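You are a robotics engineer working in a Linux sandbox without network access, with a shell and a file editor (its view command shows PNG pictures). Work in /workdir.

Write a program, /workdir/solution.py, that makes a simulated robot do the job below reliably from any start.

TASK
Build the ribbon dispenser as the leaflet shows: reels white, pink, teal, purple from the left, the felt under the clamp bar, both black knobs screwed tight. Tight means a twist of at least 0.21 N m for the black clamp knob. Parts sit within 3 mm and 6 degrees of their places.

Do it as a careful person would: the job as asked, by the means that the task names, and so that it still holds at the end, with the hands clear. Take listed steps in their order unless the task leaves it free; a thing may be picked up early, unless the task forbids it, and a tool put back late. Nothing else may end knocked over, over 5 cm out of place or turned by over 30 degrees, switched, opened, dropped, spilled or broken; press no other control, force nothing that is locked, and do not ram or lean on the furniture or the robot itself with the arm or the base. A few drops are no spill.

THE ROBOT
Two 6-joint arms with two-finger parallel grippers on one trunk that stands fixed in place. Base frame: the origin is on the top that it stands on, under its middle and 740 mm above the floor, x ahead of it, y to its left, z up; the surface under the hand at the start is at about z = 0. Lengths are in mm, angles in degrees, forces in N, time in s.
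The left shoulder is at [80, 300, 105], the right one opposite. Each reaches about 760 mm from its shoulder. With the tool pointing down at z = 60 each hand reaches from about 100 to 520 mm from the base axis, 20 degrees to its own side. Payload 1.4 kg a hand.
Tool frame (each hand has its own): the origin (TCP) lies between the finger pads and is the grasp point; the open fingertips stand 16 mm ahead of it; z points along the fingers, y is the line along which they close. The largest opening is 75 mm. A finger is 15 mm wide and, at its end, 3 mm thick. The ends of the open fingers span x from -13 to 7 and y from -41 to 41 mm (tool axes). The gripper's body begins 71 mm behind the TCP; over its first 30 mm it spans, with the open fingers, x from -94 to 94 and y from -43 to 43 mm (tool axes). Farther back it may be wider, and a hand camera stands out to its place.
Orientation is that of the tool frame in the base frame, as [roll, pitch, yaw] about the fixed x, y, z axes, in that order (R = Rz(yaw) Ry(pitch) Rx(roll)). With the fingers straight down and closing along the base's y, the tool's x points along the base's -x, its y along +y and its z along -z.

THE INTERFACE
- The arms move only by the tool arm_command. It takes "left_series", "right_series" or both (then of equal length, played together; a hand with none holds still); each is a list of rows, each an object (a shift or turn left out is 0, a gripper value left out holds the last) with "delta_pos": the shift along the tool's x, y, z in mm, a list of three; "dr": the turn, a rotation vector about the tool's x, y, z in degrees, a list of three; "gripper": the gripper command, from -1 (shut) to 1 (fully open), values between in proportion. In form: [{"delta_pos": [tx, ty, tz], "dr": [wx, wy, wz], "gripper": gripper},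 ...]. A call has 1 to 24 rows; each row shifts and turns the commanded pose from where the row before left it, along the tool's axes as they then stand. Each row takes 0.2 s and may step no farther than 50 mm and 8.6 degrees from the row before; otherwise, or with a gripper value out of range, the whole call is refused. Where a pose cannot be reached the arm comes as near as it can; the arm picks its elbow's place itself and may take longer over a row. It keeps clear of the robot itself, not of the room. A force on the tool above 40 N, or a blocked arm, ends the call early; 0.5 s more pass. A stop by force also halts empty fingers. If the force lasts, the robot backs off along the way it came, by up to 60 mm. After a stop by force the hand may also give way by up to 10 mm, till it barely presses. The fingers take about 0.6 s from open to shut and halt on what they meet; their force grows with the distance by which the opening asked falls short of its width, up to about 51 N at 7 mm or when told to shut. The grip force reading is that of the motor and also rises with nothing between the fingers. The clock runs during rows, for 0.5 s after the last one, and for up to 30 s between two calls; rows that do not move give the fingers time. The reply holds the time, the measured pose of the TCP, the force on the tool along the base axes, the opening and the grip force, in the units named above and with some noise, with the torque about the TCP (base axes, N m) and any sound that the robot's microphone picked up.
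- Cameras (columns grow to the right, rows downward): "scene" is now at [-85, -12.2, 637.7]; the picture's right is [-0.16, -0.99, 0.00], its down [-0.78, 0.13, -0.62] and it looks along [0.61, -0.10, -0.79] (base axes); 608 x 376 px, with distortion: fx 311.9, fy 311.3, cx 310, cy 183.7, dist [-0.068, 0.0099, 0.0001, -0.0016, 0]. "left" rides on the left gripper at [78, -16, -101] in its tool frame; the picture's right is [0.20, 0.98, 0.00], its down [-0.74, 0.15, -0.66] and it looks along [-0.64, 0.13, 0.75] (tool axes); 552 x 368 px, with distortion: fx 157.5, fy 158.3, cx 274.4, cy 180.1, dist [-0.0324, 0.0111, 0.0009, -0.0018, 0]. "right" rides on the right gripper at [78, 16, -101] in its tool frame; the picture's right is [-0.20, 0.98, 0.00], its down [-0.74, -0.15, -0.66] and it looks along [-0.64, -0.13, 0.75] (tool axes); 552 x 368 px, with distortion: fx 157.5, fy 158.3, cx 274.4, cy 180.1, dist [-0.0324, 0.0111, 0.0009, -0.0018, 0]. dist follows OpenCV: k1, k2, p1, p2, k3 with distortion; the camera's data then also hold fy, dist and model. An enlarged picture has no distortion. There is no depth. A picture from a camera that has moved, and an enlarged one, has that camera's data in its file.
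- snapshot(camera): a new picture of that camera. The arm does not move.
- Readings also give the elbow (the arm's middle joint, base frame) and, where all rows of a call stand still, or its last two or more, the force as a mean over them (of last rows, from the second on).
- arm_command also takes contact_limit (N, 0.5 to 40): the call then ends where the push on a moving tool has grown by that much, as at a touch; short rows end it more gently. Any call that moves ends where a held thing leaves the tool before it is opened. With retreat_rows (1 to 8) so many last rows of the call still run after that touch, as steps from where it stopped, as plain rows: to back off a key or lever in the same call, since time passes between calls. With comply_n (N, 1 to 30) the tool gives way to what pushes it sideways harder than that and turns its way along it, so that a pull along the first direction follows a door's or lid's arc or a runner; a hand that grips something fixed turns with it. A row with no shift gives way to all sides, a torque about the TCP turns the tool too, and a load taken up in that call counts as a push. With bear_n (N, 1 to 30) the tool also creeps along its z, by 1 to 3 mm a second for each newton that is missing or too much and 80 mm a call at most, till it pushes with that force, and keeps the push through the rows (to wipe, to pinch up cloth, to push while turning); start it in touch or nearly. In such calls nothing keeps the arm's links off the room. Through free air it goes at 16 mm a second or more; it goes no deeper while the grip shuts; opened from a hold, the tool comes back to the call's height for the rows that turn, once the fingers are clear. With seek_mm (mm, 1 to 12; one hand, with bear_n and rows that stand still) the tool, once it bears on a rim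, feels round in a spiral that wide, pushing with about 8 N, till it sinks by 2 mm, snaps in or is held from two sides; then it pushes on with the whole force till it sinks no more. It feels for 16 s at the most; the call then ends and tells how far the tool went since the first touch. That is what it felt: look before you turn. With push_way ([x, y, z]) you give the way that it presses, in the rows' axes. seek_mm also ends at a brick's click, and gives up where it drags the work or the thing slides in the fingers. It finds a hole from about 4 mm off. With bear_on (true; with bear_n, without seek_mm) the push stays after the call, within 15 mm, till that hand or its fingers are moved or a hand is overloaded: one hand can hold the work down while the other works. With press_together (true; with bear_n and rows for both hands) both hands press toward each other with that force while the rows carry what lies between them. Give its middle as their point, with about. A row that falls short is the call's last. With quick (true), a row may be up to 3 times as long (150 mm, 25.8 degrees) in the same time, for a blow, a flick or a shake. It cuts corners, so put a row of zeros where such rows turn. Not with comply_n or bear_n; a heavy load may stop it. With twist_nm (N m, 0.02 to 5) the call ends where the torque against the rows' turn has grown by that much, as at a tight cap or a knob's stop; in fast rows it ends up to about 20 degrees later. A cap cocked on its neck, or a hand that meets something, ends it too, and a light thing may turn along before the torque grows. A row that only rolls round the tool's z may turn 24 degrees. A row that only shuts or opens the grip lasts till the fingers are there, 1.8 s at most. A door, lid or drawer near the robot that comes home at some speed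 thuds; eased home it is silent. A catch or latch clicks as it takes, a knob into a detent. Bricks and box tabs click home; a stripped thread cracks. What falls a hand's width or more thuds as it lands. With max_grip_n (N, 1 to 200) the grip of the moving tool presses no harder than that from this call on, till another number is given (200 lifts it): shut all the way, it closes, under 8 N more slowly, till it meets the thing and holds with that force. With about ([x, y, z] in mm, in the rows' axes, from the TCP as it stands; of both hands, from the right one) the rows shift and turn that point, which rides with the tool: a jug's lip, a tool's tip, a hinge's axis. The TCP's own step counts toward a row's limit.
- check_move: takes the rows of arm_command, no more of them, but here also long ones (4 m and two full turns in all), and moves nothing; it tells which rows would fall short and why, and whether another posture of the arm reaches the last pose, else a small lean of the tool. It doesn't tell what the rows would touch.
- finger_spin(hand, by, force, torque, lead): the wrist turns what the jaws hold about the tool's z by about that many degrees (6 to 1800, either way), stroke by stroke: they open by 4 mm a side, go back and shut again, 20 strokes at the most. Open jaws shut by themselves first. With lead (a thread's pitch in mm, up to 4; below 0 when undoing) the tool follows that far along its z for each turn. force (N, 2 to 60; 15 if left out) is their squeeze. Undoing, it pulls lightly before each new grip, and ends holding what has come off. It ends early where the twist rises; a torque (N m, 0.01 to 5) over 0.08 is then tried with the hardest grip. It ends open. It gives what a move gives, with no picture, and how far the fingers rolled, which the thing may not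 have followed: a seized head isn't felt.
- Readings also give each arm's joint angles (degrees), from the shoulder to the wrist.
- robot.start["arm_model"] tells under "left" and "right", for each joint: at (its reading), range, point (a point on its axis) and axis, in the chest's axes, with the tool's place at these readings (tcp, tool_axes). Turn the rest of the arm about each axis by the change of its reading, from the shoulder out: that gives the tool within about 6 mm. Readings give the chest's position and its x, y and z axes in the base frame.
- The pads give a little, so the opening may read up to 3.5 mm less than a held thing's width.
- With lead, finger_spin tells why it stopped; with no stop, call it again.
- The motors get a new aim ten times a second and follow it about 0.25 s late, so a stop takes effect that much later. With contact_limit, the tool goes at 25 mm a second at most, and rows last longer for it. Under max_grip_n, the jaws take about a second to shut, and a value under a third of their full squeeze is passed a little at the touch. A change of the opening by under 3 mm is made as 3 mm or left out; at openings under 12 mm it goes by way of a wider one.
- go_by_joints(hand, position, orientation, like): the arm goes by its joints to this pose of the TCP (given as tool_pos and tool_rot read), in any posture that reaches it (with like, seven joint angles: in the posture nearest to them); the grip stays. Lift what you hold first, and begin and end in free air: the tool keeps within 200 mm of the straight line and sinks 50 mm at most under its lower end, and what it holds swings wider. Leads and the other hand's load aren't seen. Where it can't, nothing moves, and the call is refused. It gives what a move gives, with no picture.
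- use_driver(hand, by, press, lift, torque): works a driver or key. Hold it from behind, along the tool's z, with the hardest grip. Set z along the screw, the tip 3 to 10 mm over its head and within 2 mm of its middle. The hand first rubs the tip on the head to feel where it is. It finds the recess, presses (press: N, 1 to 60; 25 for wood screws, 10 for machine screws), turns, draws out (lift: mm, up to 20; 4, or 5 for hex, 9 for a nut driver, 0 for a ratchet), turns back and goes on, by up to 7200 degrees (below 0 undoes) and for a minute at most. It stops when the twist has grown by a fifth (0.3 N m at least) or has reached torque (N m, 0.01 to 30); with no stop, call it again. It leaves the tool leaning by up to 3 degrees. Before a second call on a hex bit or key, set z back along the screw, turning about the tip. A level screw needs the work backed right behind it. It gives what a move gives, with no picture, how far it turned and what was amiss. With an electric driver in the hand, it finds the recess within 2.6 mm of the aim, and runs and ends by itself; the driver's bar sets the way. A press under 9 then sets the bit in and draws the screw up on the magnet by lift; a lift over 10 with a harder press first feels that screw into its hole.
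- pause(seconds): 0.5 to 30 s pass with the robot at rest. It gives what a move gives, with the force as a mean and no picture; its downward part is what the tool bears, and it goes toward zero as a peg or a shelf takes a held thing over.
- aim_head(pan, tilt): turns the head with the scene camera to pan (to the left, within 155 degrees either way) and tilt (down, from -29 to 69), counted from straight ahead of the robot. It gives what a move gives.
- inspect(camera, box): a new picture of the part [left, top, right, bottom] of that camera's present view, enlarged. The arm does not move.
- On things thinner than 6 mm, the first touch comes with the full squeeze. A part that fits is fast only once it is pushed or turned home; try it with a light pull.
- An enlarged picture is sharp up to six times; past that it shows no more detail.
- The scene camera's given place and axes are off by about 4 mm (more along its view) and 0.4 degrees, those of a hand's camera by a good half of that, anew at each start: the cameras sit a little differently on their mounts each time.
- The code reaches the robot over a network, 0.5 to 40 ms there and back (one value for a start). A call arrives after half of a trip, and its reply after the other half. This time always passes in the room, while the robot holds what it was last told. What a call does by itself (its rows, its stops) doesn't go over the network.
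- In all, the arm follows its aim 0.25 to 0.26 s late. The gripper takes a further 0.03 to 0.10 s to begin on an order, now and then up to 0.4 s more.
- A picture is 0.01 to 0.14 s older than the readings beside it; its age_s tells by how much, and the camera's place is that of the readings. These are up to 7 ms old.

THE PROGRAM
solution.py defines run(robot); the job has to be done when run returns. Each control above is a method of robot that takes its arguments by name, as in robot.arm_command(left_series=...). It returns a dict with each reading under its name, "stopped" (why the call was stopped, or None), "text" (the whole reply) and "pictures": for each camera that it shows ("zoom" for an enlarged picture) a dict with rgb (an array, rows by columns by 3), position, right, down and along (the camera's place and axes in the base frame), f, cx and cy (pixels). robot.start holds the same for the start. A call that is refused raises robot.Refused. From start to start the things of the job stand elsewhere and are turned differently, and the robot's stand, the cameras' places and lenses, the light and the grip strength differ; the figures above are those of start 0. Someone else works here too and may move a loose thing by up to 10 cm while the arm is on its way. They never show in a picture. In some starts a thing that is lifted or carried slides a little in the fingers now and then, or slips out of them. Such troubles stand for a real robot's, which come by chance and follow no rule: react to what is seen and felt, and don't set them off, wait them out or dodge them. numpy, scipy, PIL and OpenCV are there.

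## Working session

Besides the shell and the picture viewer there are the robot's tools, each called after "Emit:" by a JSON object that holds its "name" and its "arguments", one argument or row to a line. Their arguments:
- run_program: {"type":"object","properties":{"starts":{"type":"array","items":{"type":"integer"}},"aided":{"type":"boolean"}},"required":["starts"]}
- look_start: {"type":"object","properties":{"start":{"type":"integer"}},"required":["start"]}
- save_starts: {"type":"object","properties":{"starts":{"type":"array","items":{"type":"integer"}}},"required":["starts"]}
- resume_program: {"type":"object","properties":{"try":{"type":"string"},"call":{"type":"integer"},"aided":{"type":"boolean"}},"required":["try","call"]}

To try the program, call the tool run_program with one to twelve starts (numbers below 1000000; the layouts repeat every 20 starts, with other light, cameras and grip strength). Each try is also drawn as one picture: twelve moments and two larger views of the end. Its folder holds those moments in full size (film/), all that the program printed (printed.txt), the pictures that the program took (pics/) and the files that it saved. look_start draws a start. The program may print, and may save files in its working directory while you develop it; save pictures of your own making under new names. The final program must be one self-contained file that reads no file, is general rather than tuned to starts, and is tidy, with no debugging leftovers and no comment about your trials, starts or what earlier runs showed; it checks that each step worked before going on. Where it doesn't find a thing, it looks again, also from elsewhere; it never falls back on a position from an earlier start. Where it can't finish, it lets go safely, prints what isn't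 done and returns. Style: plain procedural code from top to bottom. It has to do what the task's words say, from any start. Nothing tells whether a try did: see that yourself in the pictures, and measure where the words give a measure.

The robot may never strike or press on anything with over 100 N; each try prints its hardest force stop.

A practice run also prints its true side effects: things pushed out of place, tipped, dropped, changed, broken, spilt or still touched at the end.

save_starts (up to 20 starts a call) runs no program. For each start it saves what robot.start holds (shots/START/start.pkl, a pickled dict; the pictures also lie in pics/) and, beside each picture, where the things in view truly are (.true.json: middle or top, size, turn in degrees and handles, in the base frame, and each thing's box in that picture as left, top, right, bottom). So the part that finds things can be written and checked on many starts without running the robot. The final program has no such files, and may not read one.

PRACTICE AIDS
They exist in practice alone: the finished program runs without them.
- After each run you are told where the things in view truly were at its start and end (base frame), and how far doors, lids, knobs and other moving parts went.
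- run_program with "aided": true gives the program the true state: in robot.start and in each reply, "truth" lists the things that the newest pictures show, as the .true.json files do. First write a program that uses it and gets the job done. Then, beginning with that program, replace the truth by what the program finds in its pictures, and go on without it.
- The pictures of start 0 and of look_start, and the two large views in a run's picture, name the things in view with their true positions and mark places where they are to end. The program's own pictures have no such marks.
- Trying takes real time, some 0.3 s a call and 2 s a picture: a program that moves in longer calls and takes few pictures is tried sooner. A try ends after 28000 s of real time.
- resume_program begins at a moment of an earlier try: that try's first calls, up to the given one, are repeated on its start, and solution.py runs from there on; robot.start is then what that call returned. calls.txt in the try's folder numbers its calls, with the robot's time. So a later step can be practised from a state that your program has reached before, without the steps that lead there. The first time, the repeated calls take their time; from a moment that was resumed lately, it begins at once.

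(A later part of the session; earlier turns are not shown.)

```bash
cd /workdir; cat src/e_look.py src/f_route.py
```

```text
# ---------------------------------------------------------------- looking at the things

def kind_of(name):
    return "reel" if name in REEL_ORDER else name.split()[0]


def body_of(job, name):
    """A part as a body. Its frame is given in that of its holder (a hand or the base), if it has one."""
    holder = job["holder"].get(name)
    halo = -0.3 if name in BOARDS else 0.3
    return make_body(name, SHAPES[kind_of(name)], [holder, name] if holder else [name], halo)


def place_of(job, name):
    return chained(job["frames"], body_of(job, name)["chain"])


def hand_over(job, name, holder):
    """From now on the part moves with holder (None: it lies by itself)."""
    T = place_of(job, name)
    job["frames"][name] = inv(job["frames"][holder]) @ T if holder else T
    job["holder"][name] = holder


def fingers_of(job, hand, opening=None):
    half = (opening or job["arms"][hand]["opening"]) / 2
    return [make_body(f"{hand} finger {side}", FINGERS[side], [hand, pose((0, side * half, 0))]) for side in (-1, 1)]


def scenery(job):
    """Everything that may hide an edge from a camera."""
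    bodies = [body_of(job, name) for name in job["holder"]] + [make_body("robot", form, []) for form in (FEET, SHOULDERS)]
    for hand, arm in job["arms"].items():
        points, cube = forward(arm, arm["joints"])[2], np.vstack(prism(circle(38, count=8), -34, 34, 2))
        links = shape(solids=[(points[k] + cube, points[k + 1] + cube) for k in (0, 1, 2)])
        bodies += fingers_of(job, hand) + [make_body("palm", PALM, [hand], 2.0), make_body("arm", links, [], 1.0, hand),
                                           make_body("camera", CAMERAS[hand], [hand], 1.0, hand)]
    return bodies


def corners_of(job, *names):
    return np.vstack([carry(place_of(job, n), points) for n in names for _, points in SHAPES[kind_of(n)]["solids"]])


def look(job, camera, points=None, margin=8.0):
    """A new view: the camera's whole picture, or an enlarged one around points (with a margin in mm)."""
    whole = job["whole"][camera]
    if points is None:
        return make_view(job["robot"].snapshot(camera=camera)["pictures"][camera], whole["chain"])
    local = carry(inv(chained(job["frames"], whole["chain"])), points)
    local[:, 2] = np.maximum(local[:, 2], 20)
    pixels, room = project(whole, local), margin * whole["focal"] / local[:, 2:]
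    low, high = np.clip([(pixels - room).min(axis=0), (pixels + room).max(axis=0)], 0, whole["size"])
    half = np.maximum((high - low) / 2, whole["size"] / 11)
    middle = np.clip((low + high) / 2, half, whole["size"] - half)
    box = [int(v) for v in np.r_[middle - half, middle + half]]
    return make_view(job["robot"].inspect(camera=camera, box=box)["pictures"]["zoom"], whole["chain"])


def fit(job, views, names, spreads, coarse=()):
    """Fit the frames in spreads to the named parts' edges. Each (frame, parts) in coarse is searched for first."""
    frames = job["frames"]
    spreads = {name: np.array(spread, float) for name, spread in spreads.items()}
    expected, others = dict(frames), scenery(job)
    for frame, parts in coarse:
        search(frames, views, [body_of(job, n) for n in parts], others, {frame: spreads[frame]})
    met, doubt = refine(frames, views, [body_of(job, n) for n in names], others, spreads, expected)
    log(job, 'fit', {k: round(float(v), 2) for k, v in met.items()}, *[f"{k}: {step_between(expected[k], frames[k])} +-{doubt[k]}" for k in spreads])  # DBG
    for view in views: shot(job, view, [body_of(job, n) for n in names], others)  # DBG
    for hand in job["arms"]:
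        if hand in spreads:
            learn_offsets(job, hand)
    return met


def calibrate_mount(job, hand):
    """Place the hand's camera on the hand by looking at the open fingers. Returns whether they were seen well."""
    frames, mount = job["frames"], hand + " mount"
    view = look(job, hand, carry(frames[hand], [(6, y, z) for y in (-58, 58) for z in (16, -45)]), 3)
    spreads, expected = {mount: np.array([2.5, 2.5, 4.5, 0.2, 0.2, 0.2])}, dict(frames)
    search(frames, [view], fingers_of(job, hand), [], spreads)
    met = refine(frames, [view], fingers_of(job, hand), [], spreads, expected)[0]
    log(job, 'mount', hand, met, step_between(expected[mount], frames[mount]))  # DBG
    shot(job, view, fingers_of(job, hand), [])  # DBG
    if min(met.values()) < 0.75:
        frames[mount] = expected[mount]
    return min(met.values()) >= 0.75


def begin(robot):
    start = robot.start
    job = {"robot": robot, "frames": {"scene": camera_pose(start["pictures"]["scene"])}, "holder": {}, "done": [],
           "arms": {hand: make_arm(start, hand) for hand in SIDE},
           "whole": {"scene": make_view(start["pictures"]["scene"], ["scene"])}}
    take_reading(job, start)
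    for hand in SIDE:
        job["frames"][hand + " mount"] = inv(job["frames"][hand]) @ camera_pose(start["pictures"][hand])
        job["whole"][hand] = make_view(start["pictures"][hand], [hand, hand + " mount"])
    return job


# ---------------------------------------------------------------- keeping clear

def solids_of(frames, bodies):
    """The bodies' convex solids in the robot's frame: planes, corners and bounding box."""
    found = []
    for body in bodies:
        T = chained(frames, body["chain"])
        for planes, points in body["shape"]["solids"]:
            points = carry(T, points)
            found.append((planes @ inv(T), points, points.min(axis=0), points.max(axis=0)))
    return found


def obstacles(job, hand, without=()):
    names = [name for name, holder in job["holder"].items() if holder != hand and name not in without]
    bodies = [body_of(job, name) for name in names]
    if "base" in names:
        bodies += [make_body("backdrop", STUDS_AND_BACKDROP, ["base"]), make_body("feet", FEET, [])]
    return solids_of(job["frames"], bodies)


def separation(solids, others, least=30.0):
    """The least distance between two sets of solids, counted up to least. It is negative where they overlap."""
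    for planes, points, low, high in solids:
        for other_planes, other_points, other_low, other_high in others:
            apart = max(np.max(low - other_high), np.max(other_low - high))
            if apart < least:
                apart = max(apart, np.max((other_points @ planes[:, :3].T).min(axis=0) + planes[:, 3]),
                            np.max((points @ other_planes[:, :3].T).min(axis=0) + other_planes[:, 3]))
                least = min(least, apart)
    return least


def clearance(job, hand, poses, others, opening=None, floor=True):
    """The least distance of the hand and its load at these poses from the other solids, and from the table."""
    load = [body_of(job, name) for name, holder in job["holder"].items() if holder == hand]
    bodies = fingers_of(job, hand, opening) + [make_body("", form, [hand]) for form in (PALM, CAMERAS[hand])] + load
    solids = [found for T in poses for found in solids_of({**job["frames"], hand: T}, bodies)]
    return separation(solids, others, min([30.0] + [low[2] for _, _, low, _ in solids if floor]))


def least_room(arm, poses):
    """The least room that the joints have left at these poses."""
    joints, rooms = None, []
    for T in poses:
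        joints, room = solve_joints(arm, T, joints)
        rooms.append(room)
        if room < -50:
            break
    return min(rooms)


def stations(A, B, stride=25.0):
    whole = gap(A, B)
    count = int(max(np.linalg.norm(whole[:3]) / stride, np.linalg.norm(whole[3:]) / 12)) + 1
    return [bridged(A, whole * k / count) for k in range(count + 1)]


def pushed_out(T):
    """T moved straight away from the nearer shoulder, if it is close to that."""
    outward = (T[:3, 3] - (SHOULDER_X, np.copysign(SHOULDER_Y, T[1, 3]), 0)) * (1, 1, 0)
    return moved(T, unit(outward) * max(0, 175 - np.linalg.norm(outward)))


def clear_of_robot(job, hand, T):
    """Whether the hand can come down to T. Close to a shoulder, the robot is asked."""
    if np.allclose(pushed_out(T), T):
        return True
    arm, above = job["arms"][hand], moved(T, (0, 0, 45))
    way = [arm["aim"], pointing((260, SHOULDER_Y * SIDE[hand], 130), 0, 12), pushed_out(above), above, T]
    rows = [row for A, B in zip(way, way[1:]) for row in rows_between(A, B, 1000, 360)]
    answer = job["robot"].check_move(**{hand + "_series": rows})["text"]
    log(job, 'check', step_between(pointing((0, 0, 0)), T)[3:], answer[:150])  # DBG
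    return "every row is in reach" in answer


def plan_way(job, hand, goal, opening):
    """The corners of the lowest way across to above goal that is clear of everything."""
    arm, start, others = job["arms"][hand], job["frames"][hand], obstacles(job, hand)
    opening, shoulders = max(opening or 0, arm["opening"]), solids_of({}, [make_body("robot", SHOULDERS, [])])
    best = None
    for height in min(start[2, 3], goal[2, 3]) + np.arange(0, 150, 15):
        for tilt in (0, 12, 25):
            A, B = lifted(arm, start, height, tilt), lifted(arm, goal, height, tilt)
            corners = [A, pushed_out(A), pushed_out(B), B]
            legs = [stations(a, b) for a, b in zip(corners, corners[1:])]
            room = least_room(arm, sum(legs, []))
            clear = min(clearance(job, hand, sum(legs, []), others, opening), clearance(job, hand, legs[1], shoulders, opening) + 16)
            merit = min(clear, 16) + 0.5 * min(room, 3) - 0.01 * height - 0.01 * tilt
            if best is None or merit > best[0]:
                best = merit, corners, clear, room
            if room >= 3:
                break
        if best[2] >= 16 and best[3] >= 3:
            break
    log(job, 'travel', hand, 'z', round(best[1][0][2, 3]), round(best[1][-1][2, 3]), 'clear', round(best[2], 1), 'room', round(best[3], 1))  # DBG
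    return best[1]


def travel(job, hand, goal, opening=None):
    """Go up, across and down to goal."""
    arm = job["arms"][hand]
    for _ in range(3):
        start, way = job["frames"][hand], plan_way(job, hand, goal, opening)
        stop = move(job, hand, lifted(arm, start, min(start[2, 3] + 25, way[0][2, 3]), 0), *way, goal, opening=opening)
        if stop is None:
            return
        if stop != "out of reach":
            break
    raise Failed(f"the {hand} arm was stopped on its way")


def reach(job, hand, goal, tolerance=1.0, stride=8.0, tries=3):
    """Go straight to a goal nearby, and make up for what the arm trails."""
    arm = job["arms"][hand]
    for _ in range(tries):
        if send(job, hand, [bridged(arm["aim"], gap(job["frames"][hand], goal))], stride):
            raise Failed(f"the {hand} hand met something")
        if np.linalg.norm(gap(job["frames"][hand], goal)[:3]) < tolerance:
            break


def park(job, hand):
    spot = pointing((135, 490 * SIDE[hand], 150), 35 * SIDE[hand], 8)
    if np.linalg.norm(gap(job["frames"][hand], spot)) > 40:
        travel(job, hand, spot)
```

```bash
cd /workdir; cat src/g_handle.py
```

```text
# ---------------------------------------------------------------- picking and placing

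ROUGH, FINE = (6, 6, 6, 2.5, 2.5, 2.5), (2, 2, 2, 0.5, 0.5, 0.5)
LYING = (3, 3, 3, 2, 2, 2)
HALF_TURN = pose(z=180)

# Ways into an entry, as (y, height above the entry, roll). A reel barely fits between its uprights, so one flange
# goes in first and presses its upright aside.
STRAIGHT = [(0, 4, 0), (0, -4, 0)]
ASKEW = [(-1.5, 10.5, 12), (-1.5, 3.3, 12), (-6.5, 2.8, 12), (-6.5, -4, 12)]


def tip_at(point, yaw, tilt):
    """The tool's pose with the middle of the fingertips' ends at point."""
    return pointing(point, yaw, tilt) @ pose((0, 0, -16))


def strip_handling(kind, tip, force, level):
    return {"hands": ("left", "right"), "width": 22, "force": force, "open": 42, "entry": STUD_TOP - level, "let go": 4,
            "grips": [tip_at((0, 24, tip + 0.1 * tilt), -90, tilt) for tilt in (5, 15, 25, 35)],
            "alike": [np.eye(4), HALF_TURN], "probes": [(0, -STUD_Y, 0), (0, STUD_Y, 0)], "tolerance": (0.9, 0.9),
            "way in": STRAIGHT}


HANDLING = {
    "felt": strip_handling("felt", -1.0, 15, BASE_TOP),
    "bar": strip_handling("bar", 1.0, 35, BASE_TOP + THICKNESS["felt"]),
    "knob": {"hands": ("right", "left"), "width": 26, "force": 35, "open": 44, "entry": STUD_TOP - CLAMP_TOP, "let go": 7,
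             "grips": [tip_at((0, 0, 3 + 0.1 * abs(tilt)), 0, tilt) for tilt in (5, 20, 35, -8, -20, -32)],
             "alike": [pose(z=turn) for turn in range(0, 360, 20)], "probes": [(0, 0, 0)], "tolerance": (0.8, 0.8),
             "way in": STRAIGHT},
    "upright": {"hands": ("left", "right"), "width": 11.5, "force": 200, "open": 28, "entry": TAB, "let go": 1.3,
                "grips": [pointing((14, 0, 62), 0, tilt) for tilt in (25, 32, 40, 48)], "alike": [np.eye(4), HALF_TURN],
                "probes": [(-30, 0, 0), (30, 0, 0)], "tolerance": (0.7, 0.6), "way in": STRAIGHT},
    "reel": {"hands": ("right", "left"), "width": 29.5, "force": 30, "open": 46, "entry": 39.7, "let go": 6,
             "grips": [tip_at((0, 0, 13), 0, tilt) for tilt in (25, 32, 40, 48)],
             "alike": [flip @ pose(y=turn) for flip in (np.eye(4), HALF_TURN) for turn in range(0, 360, 15)],
             "probes": [(-9, 0, -24), (9, 0, -24)], "tolerance": (1.5, 1.2), "way in": ASKEW}}


def standing(job):
    return [name for name, holder in job["holder"].items() if holder not in SIDE]


def place_hand(job, hand):
    """Find the hand's true pose from all that its camera sees."""
    return fit(job, [look(job, hand)], standing(job), {hand: ROUGH}, [(hand, standing(job))])


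def in_hand(job, name, scale=1.0):
    """How far a held part may have moved: mostly between the pads, and about the line along which they close."""
    closing = job["frames"][name][1, :3] ** 2
    return scale * np.r_[1.0 - 0.7 * closing, 0.3 + 0.9 * closing]


def plan_grip(job, name, seat):
    """The best hand, grip, and turns of the part onto its like (where it lies, and at its seat)."""
    rule, lying, goal = HANDLING[kind_of(name)], place_of(job, name), job["frames"]["base"] @ seat
    seats = rule["alike"] if kind_of(name) == "knob" else [np.eye(4)]
    best, shoulders = (-np.inf,), solids_of({}, [make_body("robot", SHOULDERS, [])])
    for rank, hand in enumerate(rule["hands"]):
        arm, things = job["arms"][hand], obstacles(job, hand, BOARDS + (name,))
        boards = obstacles(job, hand, [n for n in job["holder"] if n not in BOARDS])
        for order, grip in enumerate(rule["grips"]):
            cost = 1.5 * rank + 0.3 * order
            if -cost < best[0]:
                break
            rooms = [least_room(arm, [moved(goal @ turn @ grip, (0, 0, z)) for z in (0, rule["entry"] + 15)]) for turn in seats]
            facing = [(goal @ turn @ grip)[0, 0] for turn in seats]
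            k = int(np.argmax(np.minimum(rooms, 8) - 0.1 * np.array(facing)))
            cost += 0.6 * max(0, 8 - rooms[k])
            for turn in rule["alike"]:
                T = lying @ turn @ grip
                away = np.linalg.norm(gap(T, goal @ seats[k] @ grip)[3:])
                merit = -cost - 0.005 * away
                if T[2, 2] > -0.5 or merit < best[0]:
                    continue
                merit -= 0.6 * max(0, 6 - least_room(arm, [T, moved(T, (0, 0, 45))]))
                if merit > best[0]:
                    merit -= max(0, 8 - clearance(job, hand, [T, moved(T, (0, 0, 25))], things, rule["open"], False))
                    merit -= 2 * max(0, 1 - clearance(job, hand, [T], boards, rule["open"], kind_of(name) != "felt"))
                    merit -= 0.15 * max(0, 10 - clearance(job, hand, [T], shoulders, rule["open"], False))
                if merit > max(best[0], -15) and clear_of_robot(job, hand, T):
                    best = merit, hand, grip, turn, seats[k]
    log(job, 'PLAN', name, round(best[0], 1), *([best[1], 'tilt', round(180 - lean(best[2])), 'pick', step_between(pointing((0, 0, 0)), lying @ best[3] @ best[2])[3:], 'seat', round(heading(best[4]))] if len(best) > 1 else []))  # DBG
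    if best[0] < -15:
        raise Failed(f"no way to take hold of {name}")
    return best[1:]


def clear_way(job, hand):
    """Send the other hand aside."""
    other = "left" if hand == "right" else "right"
    if SIDE[other] * job["frames"][other][1, 3] < 400:
        park(job, other)


def see_lying(job, hand, name):
    met = fit(job, [look(job, hand, corners_of(job, name), 15)], standing(job), {hand: FINE, name: LYING}, [(name, [name])])
    if met[name] < 0.5:
        raise Failed(f"{name} is not where it was")


def see_held(job, hand, name):
    width = job["arms"][hand]["opening"]
    if abs(width - HANDLING[kind_of(name)]["width"]) > 4:
        raise Failed(f"{name} is not in the hand")
    met = fit(job, [look(job, hand, corners_of(job, name))], [name], {name: in_hand(job, name, 2.5)}, [(name, [name])])
    if met[name] < 0.45:
        raise Failed(f"{name} has slipped")


def take(job, hand, name, grip):
    rule, frames = HANDLING[kind_of(name)], job["frames"]
    clear_way(job, hand)
    travel(job, hand, moved(place_of(job, name) @ grip, (0, 0, 45)), rule["open"])
    place_hand(job, hand)
    for height in (22, 0):
        see_lying(job, hand, name)
        reach(job, hand, moved(place_of(job, name) @ grip, (0, 0, height)), 1.2, tries=2 if height else 3)
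    see_lying(job, hand, name)
    if np.linalg.norm(gap(frames[hand], place_of(job, name) @ grip)[:3]) > 1.8:
        reach(job, hand, place_of(job, name) @ grip)
    log(job, 'GRIP', name, step_between(place_of(job, name) @ grip, frames[hand]))  # DBG
    set_grip(job, hand, 0, rule["force"])
    hand_over(job, name, hand)
    reach(job, hand, moved(frames[hand], (0, 0, 30)), tries=1)
    see_held(job, hand, name)
    log(job, 'HELD', name, step_between(inv(grip), frames[name]))  # DBG


def built_up(job):
    return ["base"] + [name for name, holder in job["holder"].items() if holder == "base"]


def look_at_seat(job, hand, name, seat):
    """Views of a part near its seat, with the base around it. A strip's far end is seen by the head."""
    base = job["frames"]["base"]
    if name in THICKNESS:
        return [look(job, hand, carry(base @ seat, np.vstack(prism(rectangle(65, 60, 40, 60), 0, 40, 2)))),
                look(job, "scene", carry(base @ seat, np.vstack(prism(rectangle(22, 45, 8, -75), 0, 40, 2))))]
    around = np.vstack(prism(rectangle(58, 50, 5, np.clip(seat[1, 3], -80, 80)), BASE_TOP, BASE_TOP + 1, 2))
    return [look(job, hand, np.vstack([corners_of(job, name), carry(base, around)]))]


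def watch(job, hand, name, seat):
    """Find the held part and the base in the same pictures. Returns how far its probe points are from their places."""
    built, probes = built_up(job), HANDLING[kind_of(name)]["probes"]
    met = fit(job, look_at_seat(job, hand, name, seat), built + [name], {hand: FINE, name: in_hand(job, name)},
              [(hand, built), (name, [name])])
    if met[name] < 0.5:
        see_held(job, hand, name)
    if met["base"] < 0.5:
        raise Failed("the base is not where it was")
    return carry(inv(job["frames"]["base"] @ seat) @ place_of(job, name), probes) - probes


def steer(job, hand, name, goal, shakes=(), share=1):
    """One step that takes the held part to goal (in the base's frame), by way of shifts around it."""
    frames = job["frames"]
    aim = bridged(job["arms"][hand]["aim"], share * gap(frames[hand], frames["base"] @ goal @ inv(frames[name])))
    if send(job, hand, [moved(aim, shake) for shake in shakes] + [aim], 4):
        raise Failed(f"{name} met something")


def enter(job, hand, name, seat):
    """Line the held part up above its entry and dip it in. Where it catches, lift it and try a little to the side."""
    frames, rule = job["frames"], HANDLING[kind_of(name)]
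    for attempt in range(10):
        dither = carry(pose(z=137 * attempt), (0.5 * ((attempt + 2) // 4), 0, rule["entry"]))
        hover, *between, dipped = [seat @ pose(dither + (0, y, z), x=roll) for y, z, roll in rule["way in"]]
        for _ in range(7):
            miss = watch(job, hand, name, hover)
            aside = np.max(np.abs(miss[:, :2]) / rule["tolerance"])
            log(job, 'MISS', step_between(frames["base"] @ hover, place_of(job, name)), round(aside, 1), 'hover', 0)  # DBG
            if aside < 1 and -3 < miss[:, 2].min() and miss[:, 2].max() < 3.5:
                break
            steer(job, hand, name, moved(hover, (0, 0, np.clip(aside - 4, 0, 4))))
        above = job["arms"][hand]["aim"]
        for goal in between:
            reach(job, hand, frames["base"] @ goal @ inv(frames[name]), 1.2, 4)
        for _ in range(2):
            steer(job, hand, name, dipped)
            miss = watch(job, hand, name, dipped)
            log(job, 'MISS', step_between(frames["base"] @ dipped, place_of(job, name)), round(miss[:, 2].max(), 1), 'dip', attempt)  # DBG
            if miss[:, 2].max() < 2 and np.abs(miss[:, :2]).max() < 4:
                return miss[:, 2].mean() + dipped[2, 3] - seat[2, 3]
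        send(job, hand, [moved(above, (0, 0, 1.5))], 4)
    raise Failed(f"{name} does not go in")


def lower(job, hand, name, seat, height):
    """Lower the part that has entered. Where it catches, shake it to and fro under a light push."""
    frames, rule = job["frames"], HANDLING[kind_of(name)]
    push, stuck, shakes = 0.0, 0, []
    for _ in range(24):
        wanted = max(height - min((6 if stuck else 9) - push, 7), rule["let go"] - 4)
        steer(job, hand, name, moved(seat, (0, 0, wanted)), shakes, np.array((1, 1, 1, 0, 0, 0.5)) if stuck else 1)
        miss = watch(job, hand, name, seat)
        log(job, 'MISS', step_between(frames["base"] @ seat, place_of(job, name)), round(push, 1), 'lower', stuck)  # DBG
        if miss[:, 2].max() < rule["let go"] + 0.3 * stuck:
            return
        before, height = height, miss[:, 2].mean()
        push = max(0, push + height - wanted)
        stuck = stuck + 1 if push > 3 and before - height < 1.2 else 0
        way = (frames["base"] @ seat @ pose(z=90 * (stuck % 3 == 0)))[:3, :3] @ unit(miss.mean(axis=0) * (1, 1, 0))
        shakes = [7 * swing * way for swing in (-1, -1, 0.8, 0.8, -0.6, -0.6) if stuck]
    raise Failed(f"{name} does not go down")


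def see_seated(job, hand, name, seat):
    """How far the part is from its seat: mm sideways, mm too high, and degrees of tilt."""
    probes, sway = HANDLING[kind_of(name)]["probes"], 1.5
    met = fit(job, look_at_seat(job, hand, name, seat), built_up(job), {hand: FINE, name: (1, 1, 2.5, sway, sway, 0.7)},
              [(hand, ["base"]), (name, [name])])
    miss = step_between(seat, job["frames"][name])
    log(job, 'FINAL', name, miss, round(met[name], 2))  # DBG
    if met[name] < 0.5:
        raise Failed(f"{name} is not in its place")
    return np.linalg.norm(miss[:2]), np.max((carry(inv(seat) @ job["frames"][name], probes) - probes)[:, 2]), np.linalg.norm(miss[3:5])


def put_in(job, hand, name, seat, above):
    """Carry the held part to its seat, and let it go there. It is to come to rest so many mm above the seat."""
    rule, frames = HANDLING[kind_of(name)], job["frames"]
    travel(job, hand, moved(frames["base"] @ seat, (0, 0, rule["entry"] + rule["way in"][0][1] + 11)) @ inv(frames[name]))
    see_held(job, hand, name)
    place_hand(job, hand)
    lower(job, hand, name, seat, enter(job, hand, name, seat))
    set_grip(job, hand, rule["width"] + 9)
    frames[name], job["holder"][name] = moved(seat, (0, 0, above)), "base"
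    reach(job, hand, moved(frames[hand], (0, 0, 42 if kind_of(name) == "upright" else 30)), tries=1)
    aside, high, tilt = see_seated(job, hand, name, seat)
    if aside > 2 or high > above + 2.2 or tilt > 4:
        raise Failed(f"{name} is not down in its place")
```

```bash
cd /workdir; cat src/h_screw.py src/i_find.py src/j_main.py
```

```text
# ---------------------------------------------------------------- screwing the knobs down

TIGHT_READING = 0.55    # N m as read: about 0.1 of it is the wrist's friction, the rest is twice the least twist asked


def plan_strokes(job, name):
    """The hand that can turn the knob farthest in one stroke, the yaw at which a stroke begins, and its angle."""
    centre, best = place_of(job, name)[:3, 3], (0,)
    for hand, arm in job["arms"].items():
        things, free = obstacles(job, hand, [n for n in job["holder"] if n in (name, "felt", "bar")]), 0
        for yaw in range(-210, 211, 15):
            poses = [pointing(centre + (0, 0, z), yaw) for z in (21, 60)]
            outward = centre - arm["point"][0]
            fine = (abs(yaw - np.degrees(np.arctan2(outward[1], outward[0]))) < 130 and least_room(arm, poses) > 5
                    and clearance(job, hand, poses[:1], things, 40, False) > 8)
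            free = free + 1 if fine else 0
            angle = min(180, (free - 1) // 2 * 30)
            merit = angle - 0.05 * np.linalg.norm(outward) + 0.01 * free
            if angle >= 60 and merit > best[0]:
                best = merit, hand, yaw - ((free - 1) * 15 - angle) / 2, angle
    log(job, 'STROKES', name, best)  # DBG
    if not best[0]:
        raise Failed(f"no hand can turn {name}")
    return best[1:]


def roll(job, hand, angle, pace, **options):
    """Turn the tool about its z. Returns the twist that it then exerts, and whether the torque stopped it."""
    arm, count = job["arms"][hand], int(np.ceil(abs(angle) / pace))
    reply = take_reading(job, job["robot"].arm_command(**{hand + "_series": [{"dr": [0, 0, angle / count]}] * count}, **options))
    arm["aim"] = arm["read"] if reply["stopped"] or "out of reach" in reply["text"] else arm["aim"] @ pose(z=angle)
    log(job, 'roll', round(angle), reply[hand + "_moment"], reply[hand + "_contact_force"], arm["opening"], (reply["stopped"] or '')[:60])  # DBG
    return reply[hand + "_moment"][2], bool(reply["stopped"])


def screw_down(job, name, seat):
    """Turn the knob down stroke by stroke, till it is on the bar and bears the twist."""
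    frames = job["frames"]
    hand, first, angle = plan_strokes(job, name)

    def above_knob(height):
        return pointing(carry(frames["base"] @ seat, (0, 0, frames[name][2, 3] - seat[2, 3] + height)), first)

    def turned():
        return (first - heading(frames[hand] @ pointing((0, 0, 0))) + 60) % 360 - 60

    clear_way(job, hand)
    travel(job, hand, above_knob(50), 42)
    place_hand(job, hand)
    reach(job, hand, above_knob(35), tries=1)
    for _ in range(int(3600 / angle)):
        aside, high, tilt = see_seated(job, hand, name, seat @ pose(z=heading(frames[name]) - heading(seat)))
        if aside > 2.5 or high > 9:
            raise Failed(f"{name} is not on its stud")
        reach(job, hand, above_knob(20.5), 1.3)
        if set_grip(job, hand, 0, 200 if high < 1.2 else 30) < 20:
            raise Failed(f"the fingers missed {name}")
        if high > 4:
            send(job, hand, [moved(job["arms"][hand]["aim"], (0, 0, -3))])
        twist, held = roll(job, hand, angle, 12, twist_nm=0.2)
        firm = 0
        while held and firm < 2 and turned() < angle + 6:
            twist = roll(job, hand, 3, 3)[0]
            firm = firm + 1 if twist > TIGHT_READING else 0
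            held = twist > 0.1 or high < 1.2
        set_grip(job, hand, 42)
        if firm == 2:
            reach(job, hand, moved(frames[hand], (0, 0, 30)), tries=1)
            if see_seated(job, hand, name, seat @ pose(z=heading(frames[name]) - heading(seat)))[1] > 1:
                raise Failed(f"{name} is jammed above the bar")
            log(job, 'TIGHT', name, twist)  # DBG
            return
        roll(job, hand, -turned(), 16)
    raise Failed(f"{name} does not get tight")


# ---------------------------------------------------------------- finding the things

# A part's colour against the table's: red over green, blue over green and brightness, all as logarithms.
COLOURS = {"base": (0.32, -0.44, -0.42), "rack": (0.14, -0.28, -0.25), "tray": (0.14, -0.28, -0.25),
           "felt": (-0.56, -0.46, -0.8), "bar": (0.01, 0.02, -0.2), "knob": (0.0, 0.05, -1.35),
           "upright": (0.34, -0.46, -0.8), "white": (0.01, 0.0, -0.05), "pink": (0.57, 0.27, -0.55),
           "teal": (-1.05, 0.04, -1.0), "purple": (0.33, 0.7, -0.65)}

# The ways that a part can rest on a level support, each with the angle after which it looks the same again.
RESTS = {"base": [(pose(), 360)], "rack": [(pose(z=-90), 180)], "tray": [(pose(), 180)],
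         "felt": [(pose(), 180)], "bar": [(pose(), 180)],
         "knob": [(pose(), 1), (pose((0, 0, 3), y=28), 360), (pose((-6.5, 0, 13.5), y=90), 180)],
         "upright": [(pose((0, 0, -8)), 180), (pose((0, 39, 5.84), x=90), 360)],
         "reel": [(pose((0, 0, REEL_RADIUS)), 180), (pose((0, 0, 20.5), x=77), 360)]}
OUTLOOKS = [("left", pointing((270, -130, 190), -90, 30), (150, -330)), ("right", pointing((270, 130, 190), 90, 30), (150, 330)),
            ("right", pointing((330, -380, 170), -10, 15), (380, -400)), ("left", pointing((330, 300, 170), 0, 15), (380, 300)),
            ("left", pointing((370, 20, 160), -35, 15), (400, 0))]
TABLE_CELLS = [(x, y) for y in (0, 220, -220, 440, -440) for x in (380, 160)]


def from_above(job, views):
    """Views from one place, redrawn as if the camera looked straight down, with a pixel for each mm of the table."""
    camera = chained(job["frames"], views[0]["chain"])
    x, y = np.meshgrid(np.arange(-40, 680), np.arange(760, -760, -1))
    table = carry(inv(camera), np.c_[x.ravel(), y.ravel(), np.zeros(x.size)])
    canvas = np.zeros((*x.shape, 3), np.uint8)
    for view in views:
        pixels = np.where(table[:, 2:] > 20, project(view, table), -9).reshape(*x.shape, 2).astype(np.float32)
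        cv2.remap(view["rgb"], pixels, None, cv2.INTER_LINEAR, canvas, cv2.BORDER_TRANSPARENT)
    picture = {"rgb": canvas, "f": camera[2, 3], "cx": camera[0, 3] + 40.5, "cy": 760.5 - camera[1, 3]}
    view = make_view(picture, views[0]["chain"] + [inv(camera) @ pose(camera[:3, 3], x=180)])
    red, green, blue = np.log(view["smooth"] + 8).transpose(2, 0, 1)
    tints = np.dstack([red - green, blue - green, (red + green + blue) / 3])
    middle = tints[260:-260:4, 100:480:4][canvas[260:-260:4, 100:480:4].any(axis=2)]
    low, high = np.percentile(middle[:, 2], (65, 92))
    view["tints"] = tints - np.median(middle[(middle[:, 2] >= low) & (middle[:, 2] <= high)], axis=0)
    view["bare"] = 1 / (1 + (np.linalg.norm(view["tints"][:, :, :2], axis=2) / 0.16) ** 4)
    return view


def likeness(view, name):
    """How well each pixel has the part's colour: the hue counts most, the brightness least."""
    colour = np.array(COLOURS[name.split()[0]], np.float32)
    depth, (u, v) = np.linalg.norm(colour[:2]), unit(colour[:2])
    axes = np.array([(u, v, 0), (-v, u, 0), (0, 0, 1)]).T / (0.1 + 0.35 * depth, 0.1 + 0.12 * depth, 0.45 - 0.25 * colour[2])
    return 1 / (1 + np.sum(((view["tints"] - colour) @ axes.astype(np.float32)) ** 2, axis=2) ** 2)


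def pixel_values(image, spots, *layer):
    row, column = (np.clip(spots[..., k] + 0.5, 0, image.shape[-1 - k] - 1).astype(int) for k in (1, 0))
    return image[(*layer, row, column)]


def colour_fit(view, name, alike, outline):
    """How well the inside of an outline has the part's colour. For some, that colour must also end at the outline."""
    if kind_of(name) in ("rack", "tray", "knob"):
        outward = (7 if name not in BOARDS else 10) * unit(outline - outline.mean(axis=-2, keepdims=True))
        around = pixel_values(view["bare"], outline + outward) if name in BOARDS else 1 - pixel_values(alike, outline + outward)
        return np.sqrt(np.minimum(1, 1.7 * np.mean(pixel_values(alike, outline - outward) * around, axis=-1)))
    trios = np.random.default_rng(0).integers(outline.shape[-2], size=(3, 40))
    return np.sqrt(pixel_values(alike, sum(outline[..., pick, :] for pick in trios) / 3).mean(axis=-1))


def support(job, name, places):
    """The height of the table or board at these places."""
    level = np.zeros(len(places))
    boards = [body_of(job, board) for board in BOARDS if board in job["holder"] and name not in BOARDS]
    for planes, _, _, high in solids_of(job["frames"], boards):
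        sides = planes[np.abs(planes[:, 2]) < 0.5]
        level = np.where(np.all(places @ sides[:, :2].T + sides[:, 3] < 0, axis=1), np.maximum(level, high[2]), level)
    return np.where(level > 4, np.maximum(level, BATTEN_TOP), level) if name in THICKNESS else level


def guess_poses(job, view, name, alike, rest, period, centre):
    """For each turn of the resting part, its likeliest place around centre, with a score for its edges and colour."""
    shifts = np.stack(np.meshgrid(*[np.arange(-120.0, 121, 4)] * 2), axis=2).reshape(-1, 2)
    for other in standing(job):
        if other != name and (other in BOARDS) == (name in BOARDS):
            apart = np.linalg.norm(centre + shifts - place_of(job, other)[:2, 3], axis=1)
            shifts = shifts[apart > (150 if name in BOARDS else 20)]
    shifts = np.c_[shifts, support(job, name, centre + shifts)]
    form, distances, guesses = SHAPES[kind_of(name)], edge_distances(view)[:, 1:-1, 1:-1], []
    size = np.linalg.norm(carry(rest, form["edges"][:, :3])[:, :2], axis=1).max()
    for yaw in np.arange(0, period, np.clip(400 / size, 3, 20)):
        T = pose((*centre, 0), z=yaw) @ rest
        body = make_body(name, form, ["shift", T])
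        pixels, normals, weights, slopes = visible_edges({**job["frames"], "shift": pose()}, view, body, [], ["shift"])
        if len(pixels) < 10:
            continue
        pick = np.searchsorted(np.cumsum(weights), np.linspace(0.005, 0.995, 64) * weights.sum())
        pixels, slopes = pixels[pick], slopes[pick, :, :3]
        turn = np.round(np.degrees(np.arctan2(normals[pick, 1], normals[pick, 0])) / 15).astype(int) % 12
        middles = pixels.mean(axis=0) + (shifts @ slopes.mean(axis=0).T)[:, None] + circle(6, count=4)
        likely = shifts if name in BOARDS else shifts[pixel_values(alike, middles).max(axis=1) > 0.3]
        if len(likely):
            outlines = pixels + (likely @ slopes.reshape(-1, 3).T).reshape(len(likely), -1, 2)
            edges = np.mean(1 / (1 + (pixel_values(distances, outlines, turn) / 3.5) ** 2), axis=1)
            score = edges * colour_fit(view, name, alike, outlines)
            guesses.append((score.max(), moved(T, likely[score.argmax()])))
    return guesses


def judge_pose(job, view, name, alike, T):
    """Refine a guessed pose. Returns how well it then fits (0 to 1), and the pose."""
    frames, others = {**job["frames"], "shift": pose(T[:3, 3])}, scenery(job)
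    body, swing = make_body(name, SHAPES[kind_of(name)], ["shift", moved(T, -T[:3, 3])]), 6 if 15 < lean(T) < 80 else 0.3
    spreads = {"shift": np.array([4, 4, 6 if name == "base" else 0.5, swing, swing, 5.0])}
    met = refine(frames, [view], [body], others, spreads, dict(frames))[0][name]
    pixels, _, weights, _ = visible_edges(frames, view, body, others)
    seen = weights.sum() / max(1, visible_edges(frames, view, body, [])[2].sum())
    merit = met * colour_fit(view, name, alike, pixels) * min(1, 0.35 + seen) * (1 - lean(T) / 900) if len(pixels) > 10 else 0.0
    rivals = [body_of(job, n) for n in standing(job) if n != name and (n in BOARDS) == (name in BOARDS)]
    if separation(solids_of(frames, [body]), solids_of(frames, rivals)) < -6:
        merit = 0.0
    log(job, '   guess', name, round(met, 2), round(seen, 2), round(merit, 2), step_between(pose(), chained(frames, body["chain"])))  # DBG
    return merit, chained(frames, body["chain"])


def locate(job, view, name, cells):
    """How well the part fits at its best pose in a view from above, and that pose."""
    alike, results = likeness(view, name), [(0.0, None)]
    for rest, period in RESTS[kind_of(name)]:
        guesses, chosen = [g for cell in cells for g in guess_poses(job, view, name, alike, rest, period, cell)], []
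        for _, T in sorted(guesses, key=lambda guess: -guess[0]):
            if len(chosen) < 4 and all(np.linalg.norm(gap(T, other) * (1, 1, 1, 0.5, 0.5, 0.5)) > 9 for other in chosen):
                chosen.append(T)
        results += [judge_pose(job, view, name, alike, T) for T in chosen]
    return max(results, key=lambda result: result[0])


def survey(job):
    """A sharp view of the whole table from the head, joined from enlarged pictures."""
    width, height = job["whole"]["scene"]["size"]
    boxes = [[int(x * width), int(y * height), int((x + 0.36) * width), int((y + 0.36) * height)]
             for y in (0.29, 0.64) for x in (0.0, 0.32, 0.64)]
    pictures = [job["robot"].inspect(camera="scene", box=box)["pictures"]["zoom"] for box in boxes]
    return from_above(job, [make_view(picture, ["scene"]) for picture in pictures])


def overview(job, hand, spot):
    """A view from above, taken by a hand's camera."""
    clear_way(job, hand)
    travel(job, hand, spot, 75)
    place_hand(job, hand)
    width, height = job["whole"][hand]["size"]
    boxes = [[int(x * width), 0, int((x + 0.55) * width), int(0.55 * height)] for x in (0.0, 0.45, 0.225)]
    pictures = [job["robot"].inspect(camera=hand, box=box)["pictures"]["zoom"] for box in boxes]
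    return from_above(job, [look(job, hand)] + [make_view(picture, job["whole"][hand]["chain"]) for picture in pictures])


def spot_in(job, view, name):
    """Look for a thing in a view from above: where it was, near there, then all over the table. Notes where it lies."""
    frames, least = job["frames"], 0.72 if kind_of(name) == "knob" else 0.55
    merit, T = judge_pose(job, view, name, likeness(view, name), place_of(job, name)) if name in job["holder"] else (0, None)
    for cells in ([usual_place(job, name)], TABLE_CELLS):
        if merit < least + 0.08:
            merit, T = max((merit, T), locate(job, view, name, cells), key=lambda result: result[0])
    log(job, 'SPOT', name, round(merit, 2), T is not None and step_between(pose(), T))  # DBG
    if merit > least:
        frames[name], job["holder"][name] = T, None
    return merit > least


def usual_place(job, name):
    """Where to begin looking for a thing: where it was last, else on its board, which lies beside the base."""
    board, side = ("tray", -1) if kind_of(name) in ("tray", "knob", "reel") else ("rack", 1)
    for known in (name, board):
        if known in job["holder"] and (name != "base" or known == name):
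            return place_of(job, known)[:2, 3]
    return np.array([300.0, 0]) if name == "base" else carry(job["frames"]["base"], (0, 290 * side, 0))[:2]


def face_table(job):
    """Turn the head to the middle of the table."""
    take_reading(job, job["robot"].aim_head(pan=0, tilt=52))
    picture = job["robot"].snapshot(camera="scene")["pictures"]["scene"]
    job["frames"]["scene"], job["whole"]["scene"] = camera_pose(picture), make_view(picture, ["scene"])


def take_stock(job):
    """With the arms aside, find the base, the boards and the loose parts that the head can see."""
    for hand in SIDE:
        park(job, hand)
    frames, view = job["frames"], survey(job)
    if spot_in(job, view, "base"):
        frames["scene"] = moved(frames["scene"], (0, 0, -frames["base"][2, 3]))
        frames["base"] = pose((*frames["base"][:2, 3], 0), z=heading(frames["base"]))
    elif "base" not in job["holder"]:
        raise Failed("the base is not to be seen")
    job["lost"] = [name for name in ("rack", "tray", *PARTS) if name not in job["done"] and not spot_in(job, view, name)]
    shot(job, view, [body_of(job, n) for n in job["holder"]], scenery(job))  # DBG


def look_from_elsewhere(job, name):
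    """Look for a part that the head cannot see with the hands' cameras, from one side after the other."""
    near = usual_place(job, name)
    for hand, spot, _ in sorted(OUTLOOKS, key=lambda outlook: np.linalg.norm(outlook[2] - near)):
        view = overview(job, hand, spot)
        found = spot_in(job, view, name)
        shot(job, view, [body_of(job, n) for n in job["holder"]], scenery(job))  # DBG
        if found:
            job["lost"].remove(name)
            return
    raise Failed(f"{name} is nowhere to be seen")


# ---------------------------------------------------------------- the job

def get_ready(job):
    """Raise the hands, place their cameras on them, and swing them aside."""
    for hand, side in SIDE.items():
        start = job["frames"][hand]
        move(job, hand, moved(start, (-20, 0, 150 - start[2, 3])), pointing((200, 440 * side, 150), 0, 12))
        calibrate_mount(job, hand)
    face_table(job)


def next_of(job, kind):
    """Of the like parts that are still loose, the one nearest to the base, or else one that is yet to be found."""
    loose = [name for name in PARTS if name.split()[0] == kind and name not in job["done"]]
    return min(loose, key=lambda n: np.linalg.norm(gap(job["frames"]["base"], place_of(job, n))[:3]) if n not in job["lost"] else 1e4)


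def back_off(job):
    """After a mishap: let go, and draw the hands up out of the work."""
    for hand in SIDE:
        for name in [name for name, holder in job["holder"].items() if holder == hand]:
            hand_over(job, name, None)
        if job["frames"][hand][2, 3] < 125:
            set_grip(job, hand, max(42, job["arms"][hand]["opening"]))
            move(job, hand, moved(job["frames"][hand], (0, 0, 40)))


def mount(job, kind, seat):
    """Put a part of this kind into its seat. After a mishap, look at everything anew and try again."""
    for _ in range(4):
        name = next_of(job, kind)
        try:
            if name in job["lost"]:
                look_from_elsewhere(job, name)
            hand, grip, turn, seat_turn = plan_grip(job, name, seat)
            job["frames"][name] = job["frames"][name] @ turn
            take(job, hand, name, grip)
            put_in(job, hand, name, seat @ seat_turn, 5.7 if kind == "knob" else 0.0)
            if kind == "knob":
                screw_down(job, name, seat)
            job["done"].append(name)
            checkpoint(job, name.replace(' ', ''))  # DBG
            return
        except Failed as mishap:
            log(job, 'MISHAP', mishap)  # DBG
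            for c in ('scene', 'left', 'right'): shot(job, look(job, c), [], [])  # DBG
            if job["holder"].get(name) in ("base", *SIDE): raise  # DBG
            back_off(job)
            take_stock(job)
    raise Failed(f"{name} could not be put in")


STEPS = [("felt", pose((STUD_X, 0, BASE_TOP))), ("bar", pose((STUD_X, 0, BASE_TOP + THICKNESS["felt"]))),
         *(("knob", pose((STUD_X, y, CLAMP_TOP))) for y in (STUD_Y, -STUD_Y)),
         *(("upright", pose((SLOT_X, k * SLOT_PITCH, BASE_TOP - TAB))) for k in range(-2, 3)),
         *((name, pose((SLOT_X, (1.5 - k) * SLOT_PITCH, BASE_TOP - TAB + AXLE_HEIGHT))) for k, name in enumerate(REEL_ORDER))]


def run(robot):
    job = begin(robot)
    try:
        get_ready(job)
        take_stock(job)
        for kind, seat in STEPS:
            mount(job, kind, seat)
        for hand in SIDE:
            park(job, hand)
    except Failed as trouble:
        log(job, 'FAILED', trouble)  # DBG
        print("Not done:", trouble)
```

```bash
cd /workdir; cat show.sh; cat st.py; cat exp.py lib.py; ls runs | tail -12; python3 st.py 025
```

```text
#!/bin/bash
# usage: show.sh pattern [dir]
d=${2:-$(ls -d /workdir/runs/* | tail -1)}; echo $d; grep -E "$1" $d/log.txt | cut -c1-${W:-150}
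import sys,re,glob
for d in sorted(glob.glob('runs/'+sys.argv[1]+'*')):
    out=[]; n=0; st=0; name=None; t0=0
    for l in open(d+'/log.txt'):
        w=l.split()
        if len(w)<2: continue
        if w[1]=='PLAN':
            name=w[2][:2]; n=0; st=0; t0=float(w[0])
        if w[1]=='MISS': n+=1; st+=int(w[-1])>0
        if w[1]=='CHECKPOINT': out.append(f"{name}{n}"+(f"s{st}" if st else '')+f"/{float(w[0])-t0:.0f}")
        if w[1]=='MISHAP': out.append('['+' '.join(w[2:])+f' @{w[0]}]')
        if w[1]=='FAILED': out.append('FAILED')
    print(d[5:],' '.join(out))
import sys; sys.path.insert(0,'/workdir')
from lib import *
def aided(job):
    T=job['robot'].snapshot(camera='scene')['truth']; F=job['frames']; H=job['holder']
    def put(n,c,z,yaw): F[n]=pose((c[0],c[1],z),z=yaw); H[n]=None
    k=u=0
    for t in T:
        n,c=t['name'],t['centre']
        if 'upright' in n and 'board' not in n: put(f'upright {u}',c,8,t['yaw']+90); u+=1
        if 'felt' in n: put('felt',c,16,t['yaw']+90)
        if 'bar' in n: put('bar',c,16,t['yaw']+90)
        if 'knob' in n: put(f'knob {k}',c,t['foot_top_z'][0],0); k+=1
        if n.endswith('reel'): put(n.split()[0],c,34,t['yaw'])
        if n=='board of uprights': put('rack',c,0,t['yaw']+90)
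        if n=='board of reels': put('tray',c,0,t['yaw']+90)
        if n=='dispenser base': put('base',c,0,t['yaw']+90)
    log(job,'AIDED',{n:F[n][:3,3].round().tolist() for n in H})
def truth(job,word,cam='scene'):
    r=job['robot'].snapshot(camera=cam)
    return [(t['name'][:12],np.round(t['centre'],1).tolist(),t.get('yaw'),t.get('foot_top_z')) for t in r['truth'] if word in t['name']]
def extra(r): return ' | '.join(l for l in r['text'].split('\n') if not l.startswith(('left_','right_','chest','head','t:','truth')))[:500]
import glob,pickle,os,json,time
_src=''.join(open(f).read() for f in sorted(glob.glob('/workdir/src/*.py')))
exec(compile(_src,'all.py','exec'))
np.set_printoptions(precision=2,suppress=True,linewidth=200)
def overlay(frames,view,bodies,scenery=None,scale=2,gamma=0.8):
    im=(255*(view['rgb'][:,:,::-1]/255.)**gamma).astype(np.uint8); im=cv2.resize(im,None,fx=scale,fy=scale,interpolation=cv2.INTER_CUBIC)
    for b in bodies:
        px,n,w,_=visible_edges(frames,view,b,bodies if scenery is None else scenery)
        if not len(px): continue
        m,c=match_edges(view,px,n,2)
        for p,mm,cc in zip(px,m,c):
            q=tuple(int(v) for v in np.round(((p+0.5)*scale-0.5)*16))
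            cv2.circle(im,q,12,(0,255,0) if abs(mm)<1.3 and cc>0.15 else (0,0,255),-1,cv2.LINE_AA,4)
    return im
def load(f): return pickle.load(open(f,'rb'))
def readpose(r,h): return pose(r[h+'_tool_pos'],*r[h+'_tool_rot'])
def loadshot(f):
    d=load(f); v=d['view']; v['rgb']=cv2.imdecode(d['png'],1); v['smooth']=cv2.GaussianBlur(v['rgb'].astype(np.float32),(0,0),0.8)
    job={'frames':d['frames'],'holder':d['holder'],'arms':d['arms'],'reply':{'t':0}}
    return job,v
023_start5
024_start2
025_start21
025_start22
025_start23
025_start26
025_start29
025_start30
025_start32
025_start33
025_start35
025_start37
025_start21 fe10/52 ba8s1/35 kn7/192 kn4/179 [upright 2 does not go down @608.3] FAILED
025_start22 fe12/61 ba12/37 kn4/186 kn10/190 up9/36 up7/26 up6/24 up6/26 up7/28 [the base is not where it was @656.6] FAILED
025_start23 [felt does not go in @157.3] FAILED
025_start26 fe12s1/57 ba11s1/39 kn48s17/245 kn20s9/217 up17s1/46 up9/33 up8/31 up7/27 up7/29 wh8/37 pi8/35 te10/39 pu8/32
025_start29 fe6/45 ba9/32 kn14s4/197 [the right arm was stopped on its way @296.9] FAILED
025_start30 [felt met something @170.7] FAILED
025_start32 fe9s1/54 ba11/36 kn4/197 kn15s4/191 up12s1/38 up10/32 up6/26 up6/29 up5/25 wh11/44 pi12s1/44 te21s9/76 pu9/35
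025_start33 [felt does not go down @141.8] FAILED
025_start35 fe10/48 ba9/31 kn6/215 [the right arm was stopped on its way @326.6] [the right arm was stopped on its way @354.4] [the right arm was stopped on its way @381.9] [the right arm was stopped on its way @409.7] FAILED
025_start37 fe16s3/64 ba6/31 kn6/189 kn5/184 up6/34 up6/28 up7/30 up18s1/42 up7/27 wh9/44 pi10/40 te9/38 pu9/34
```

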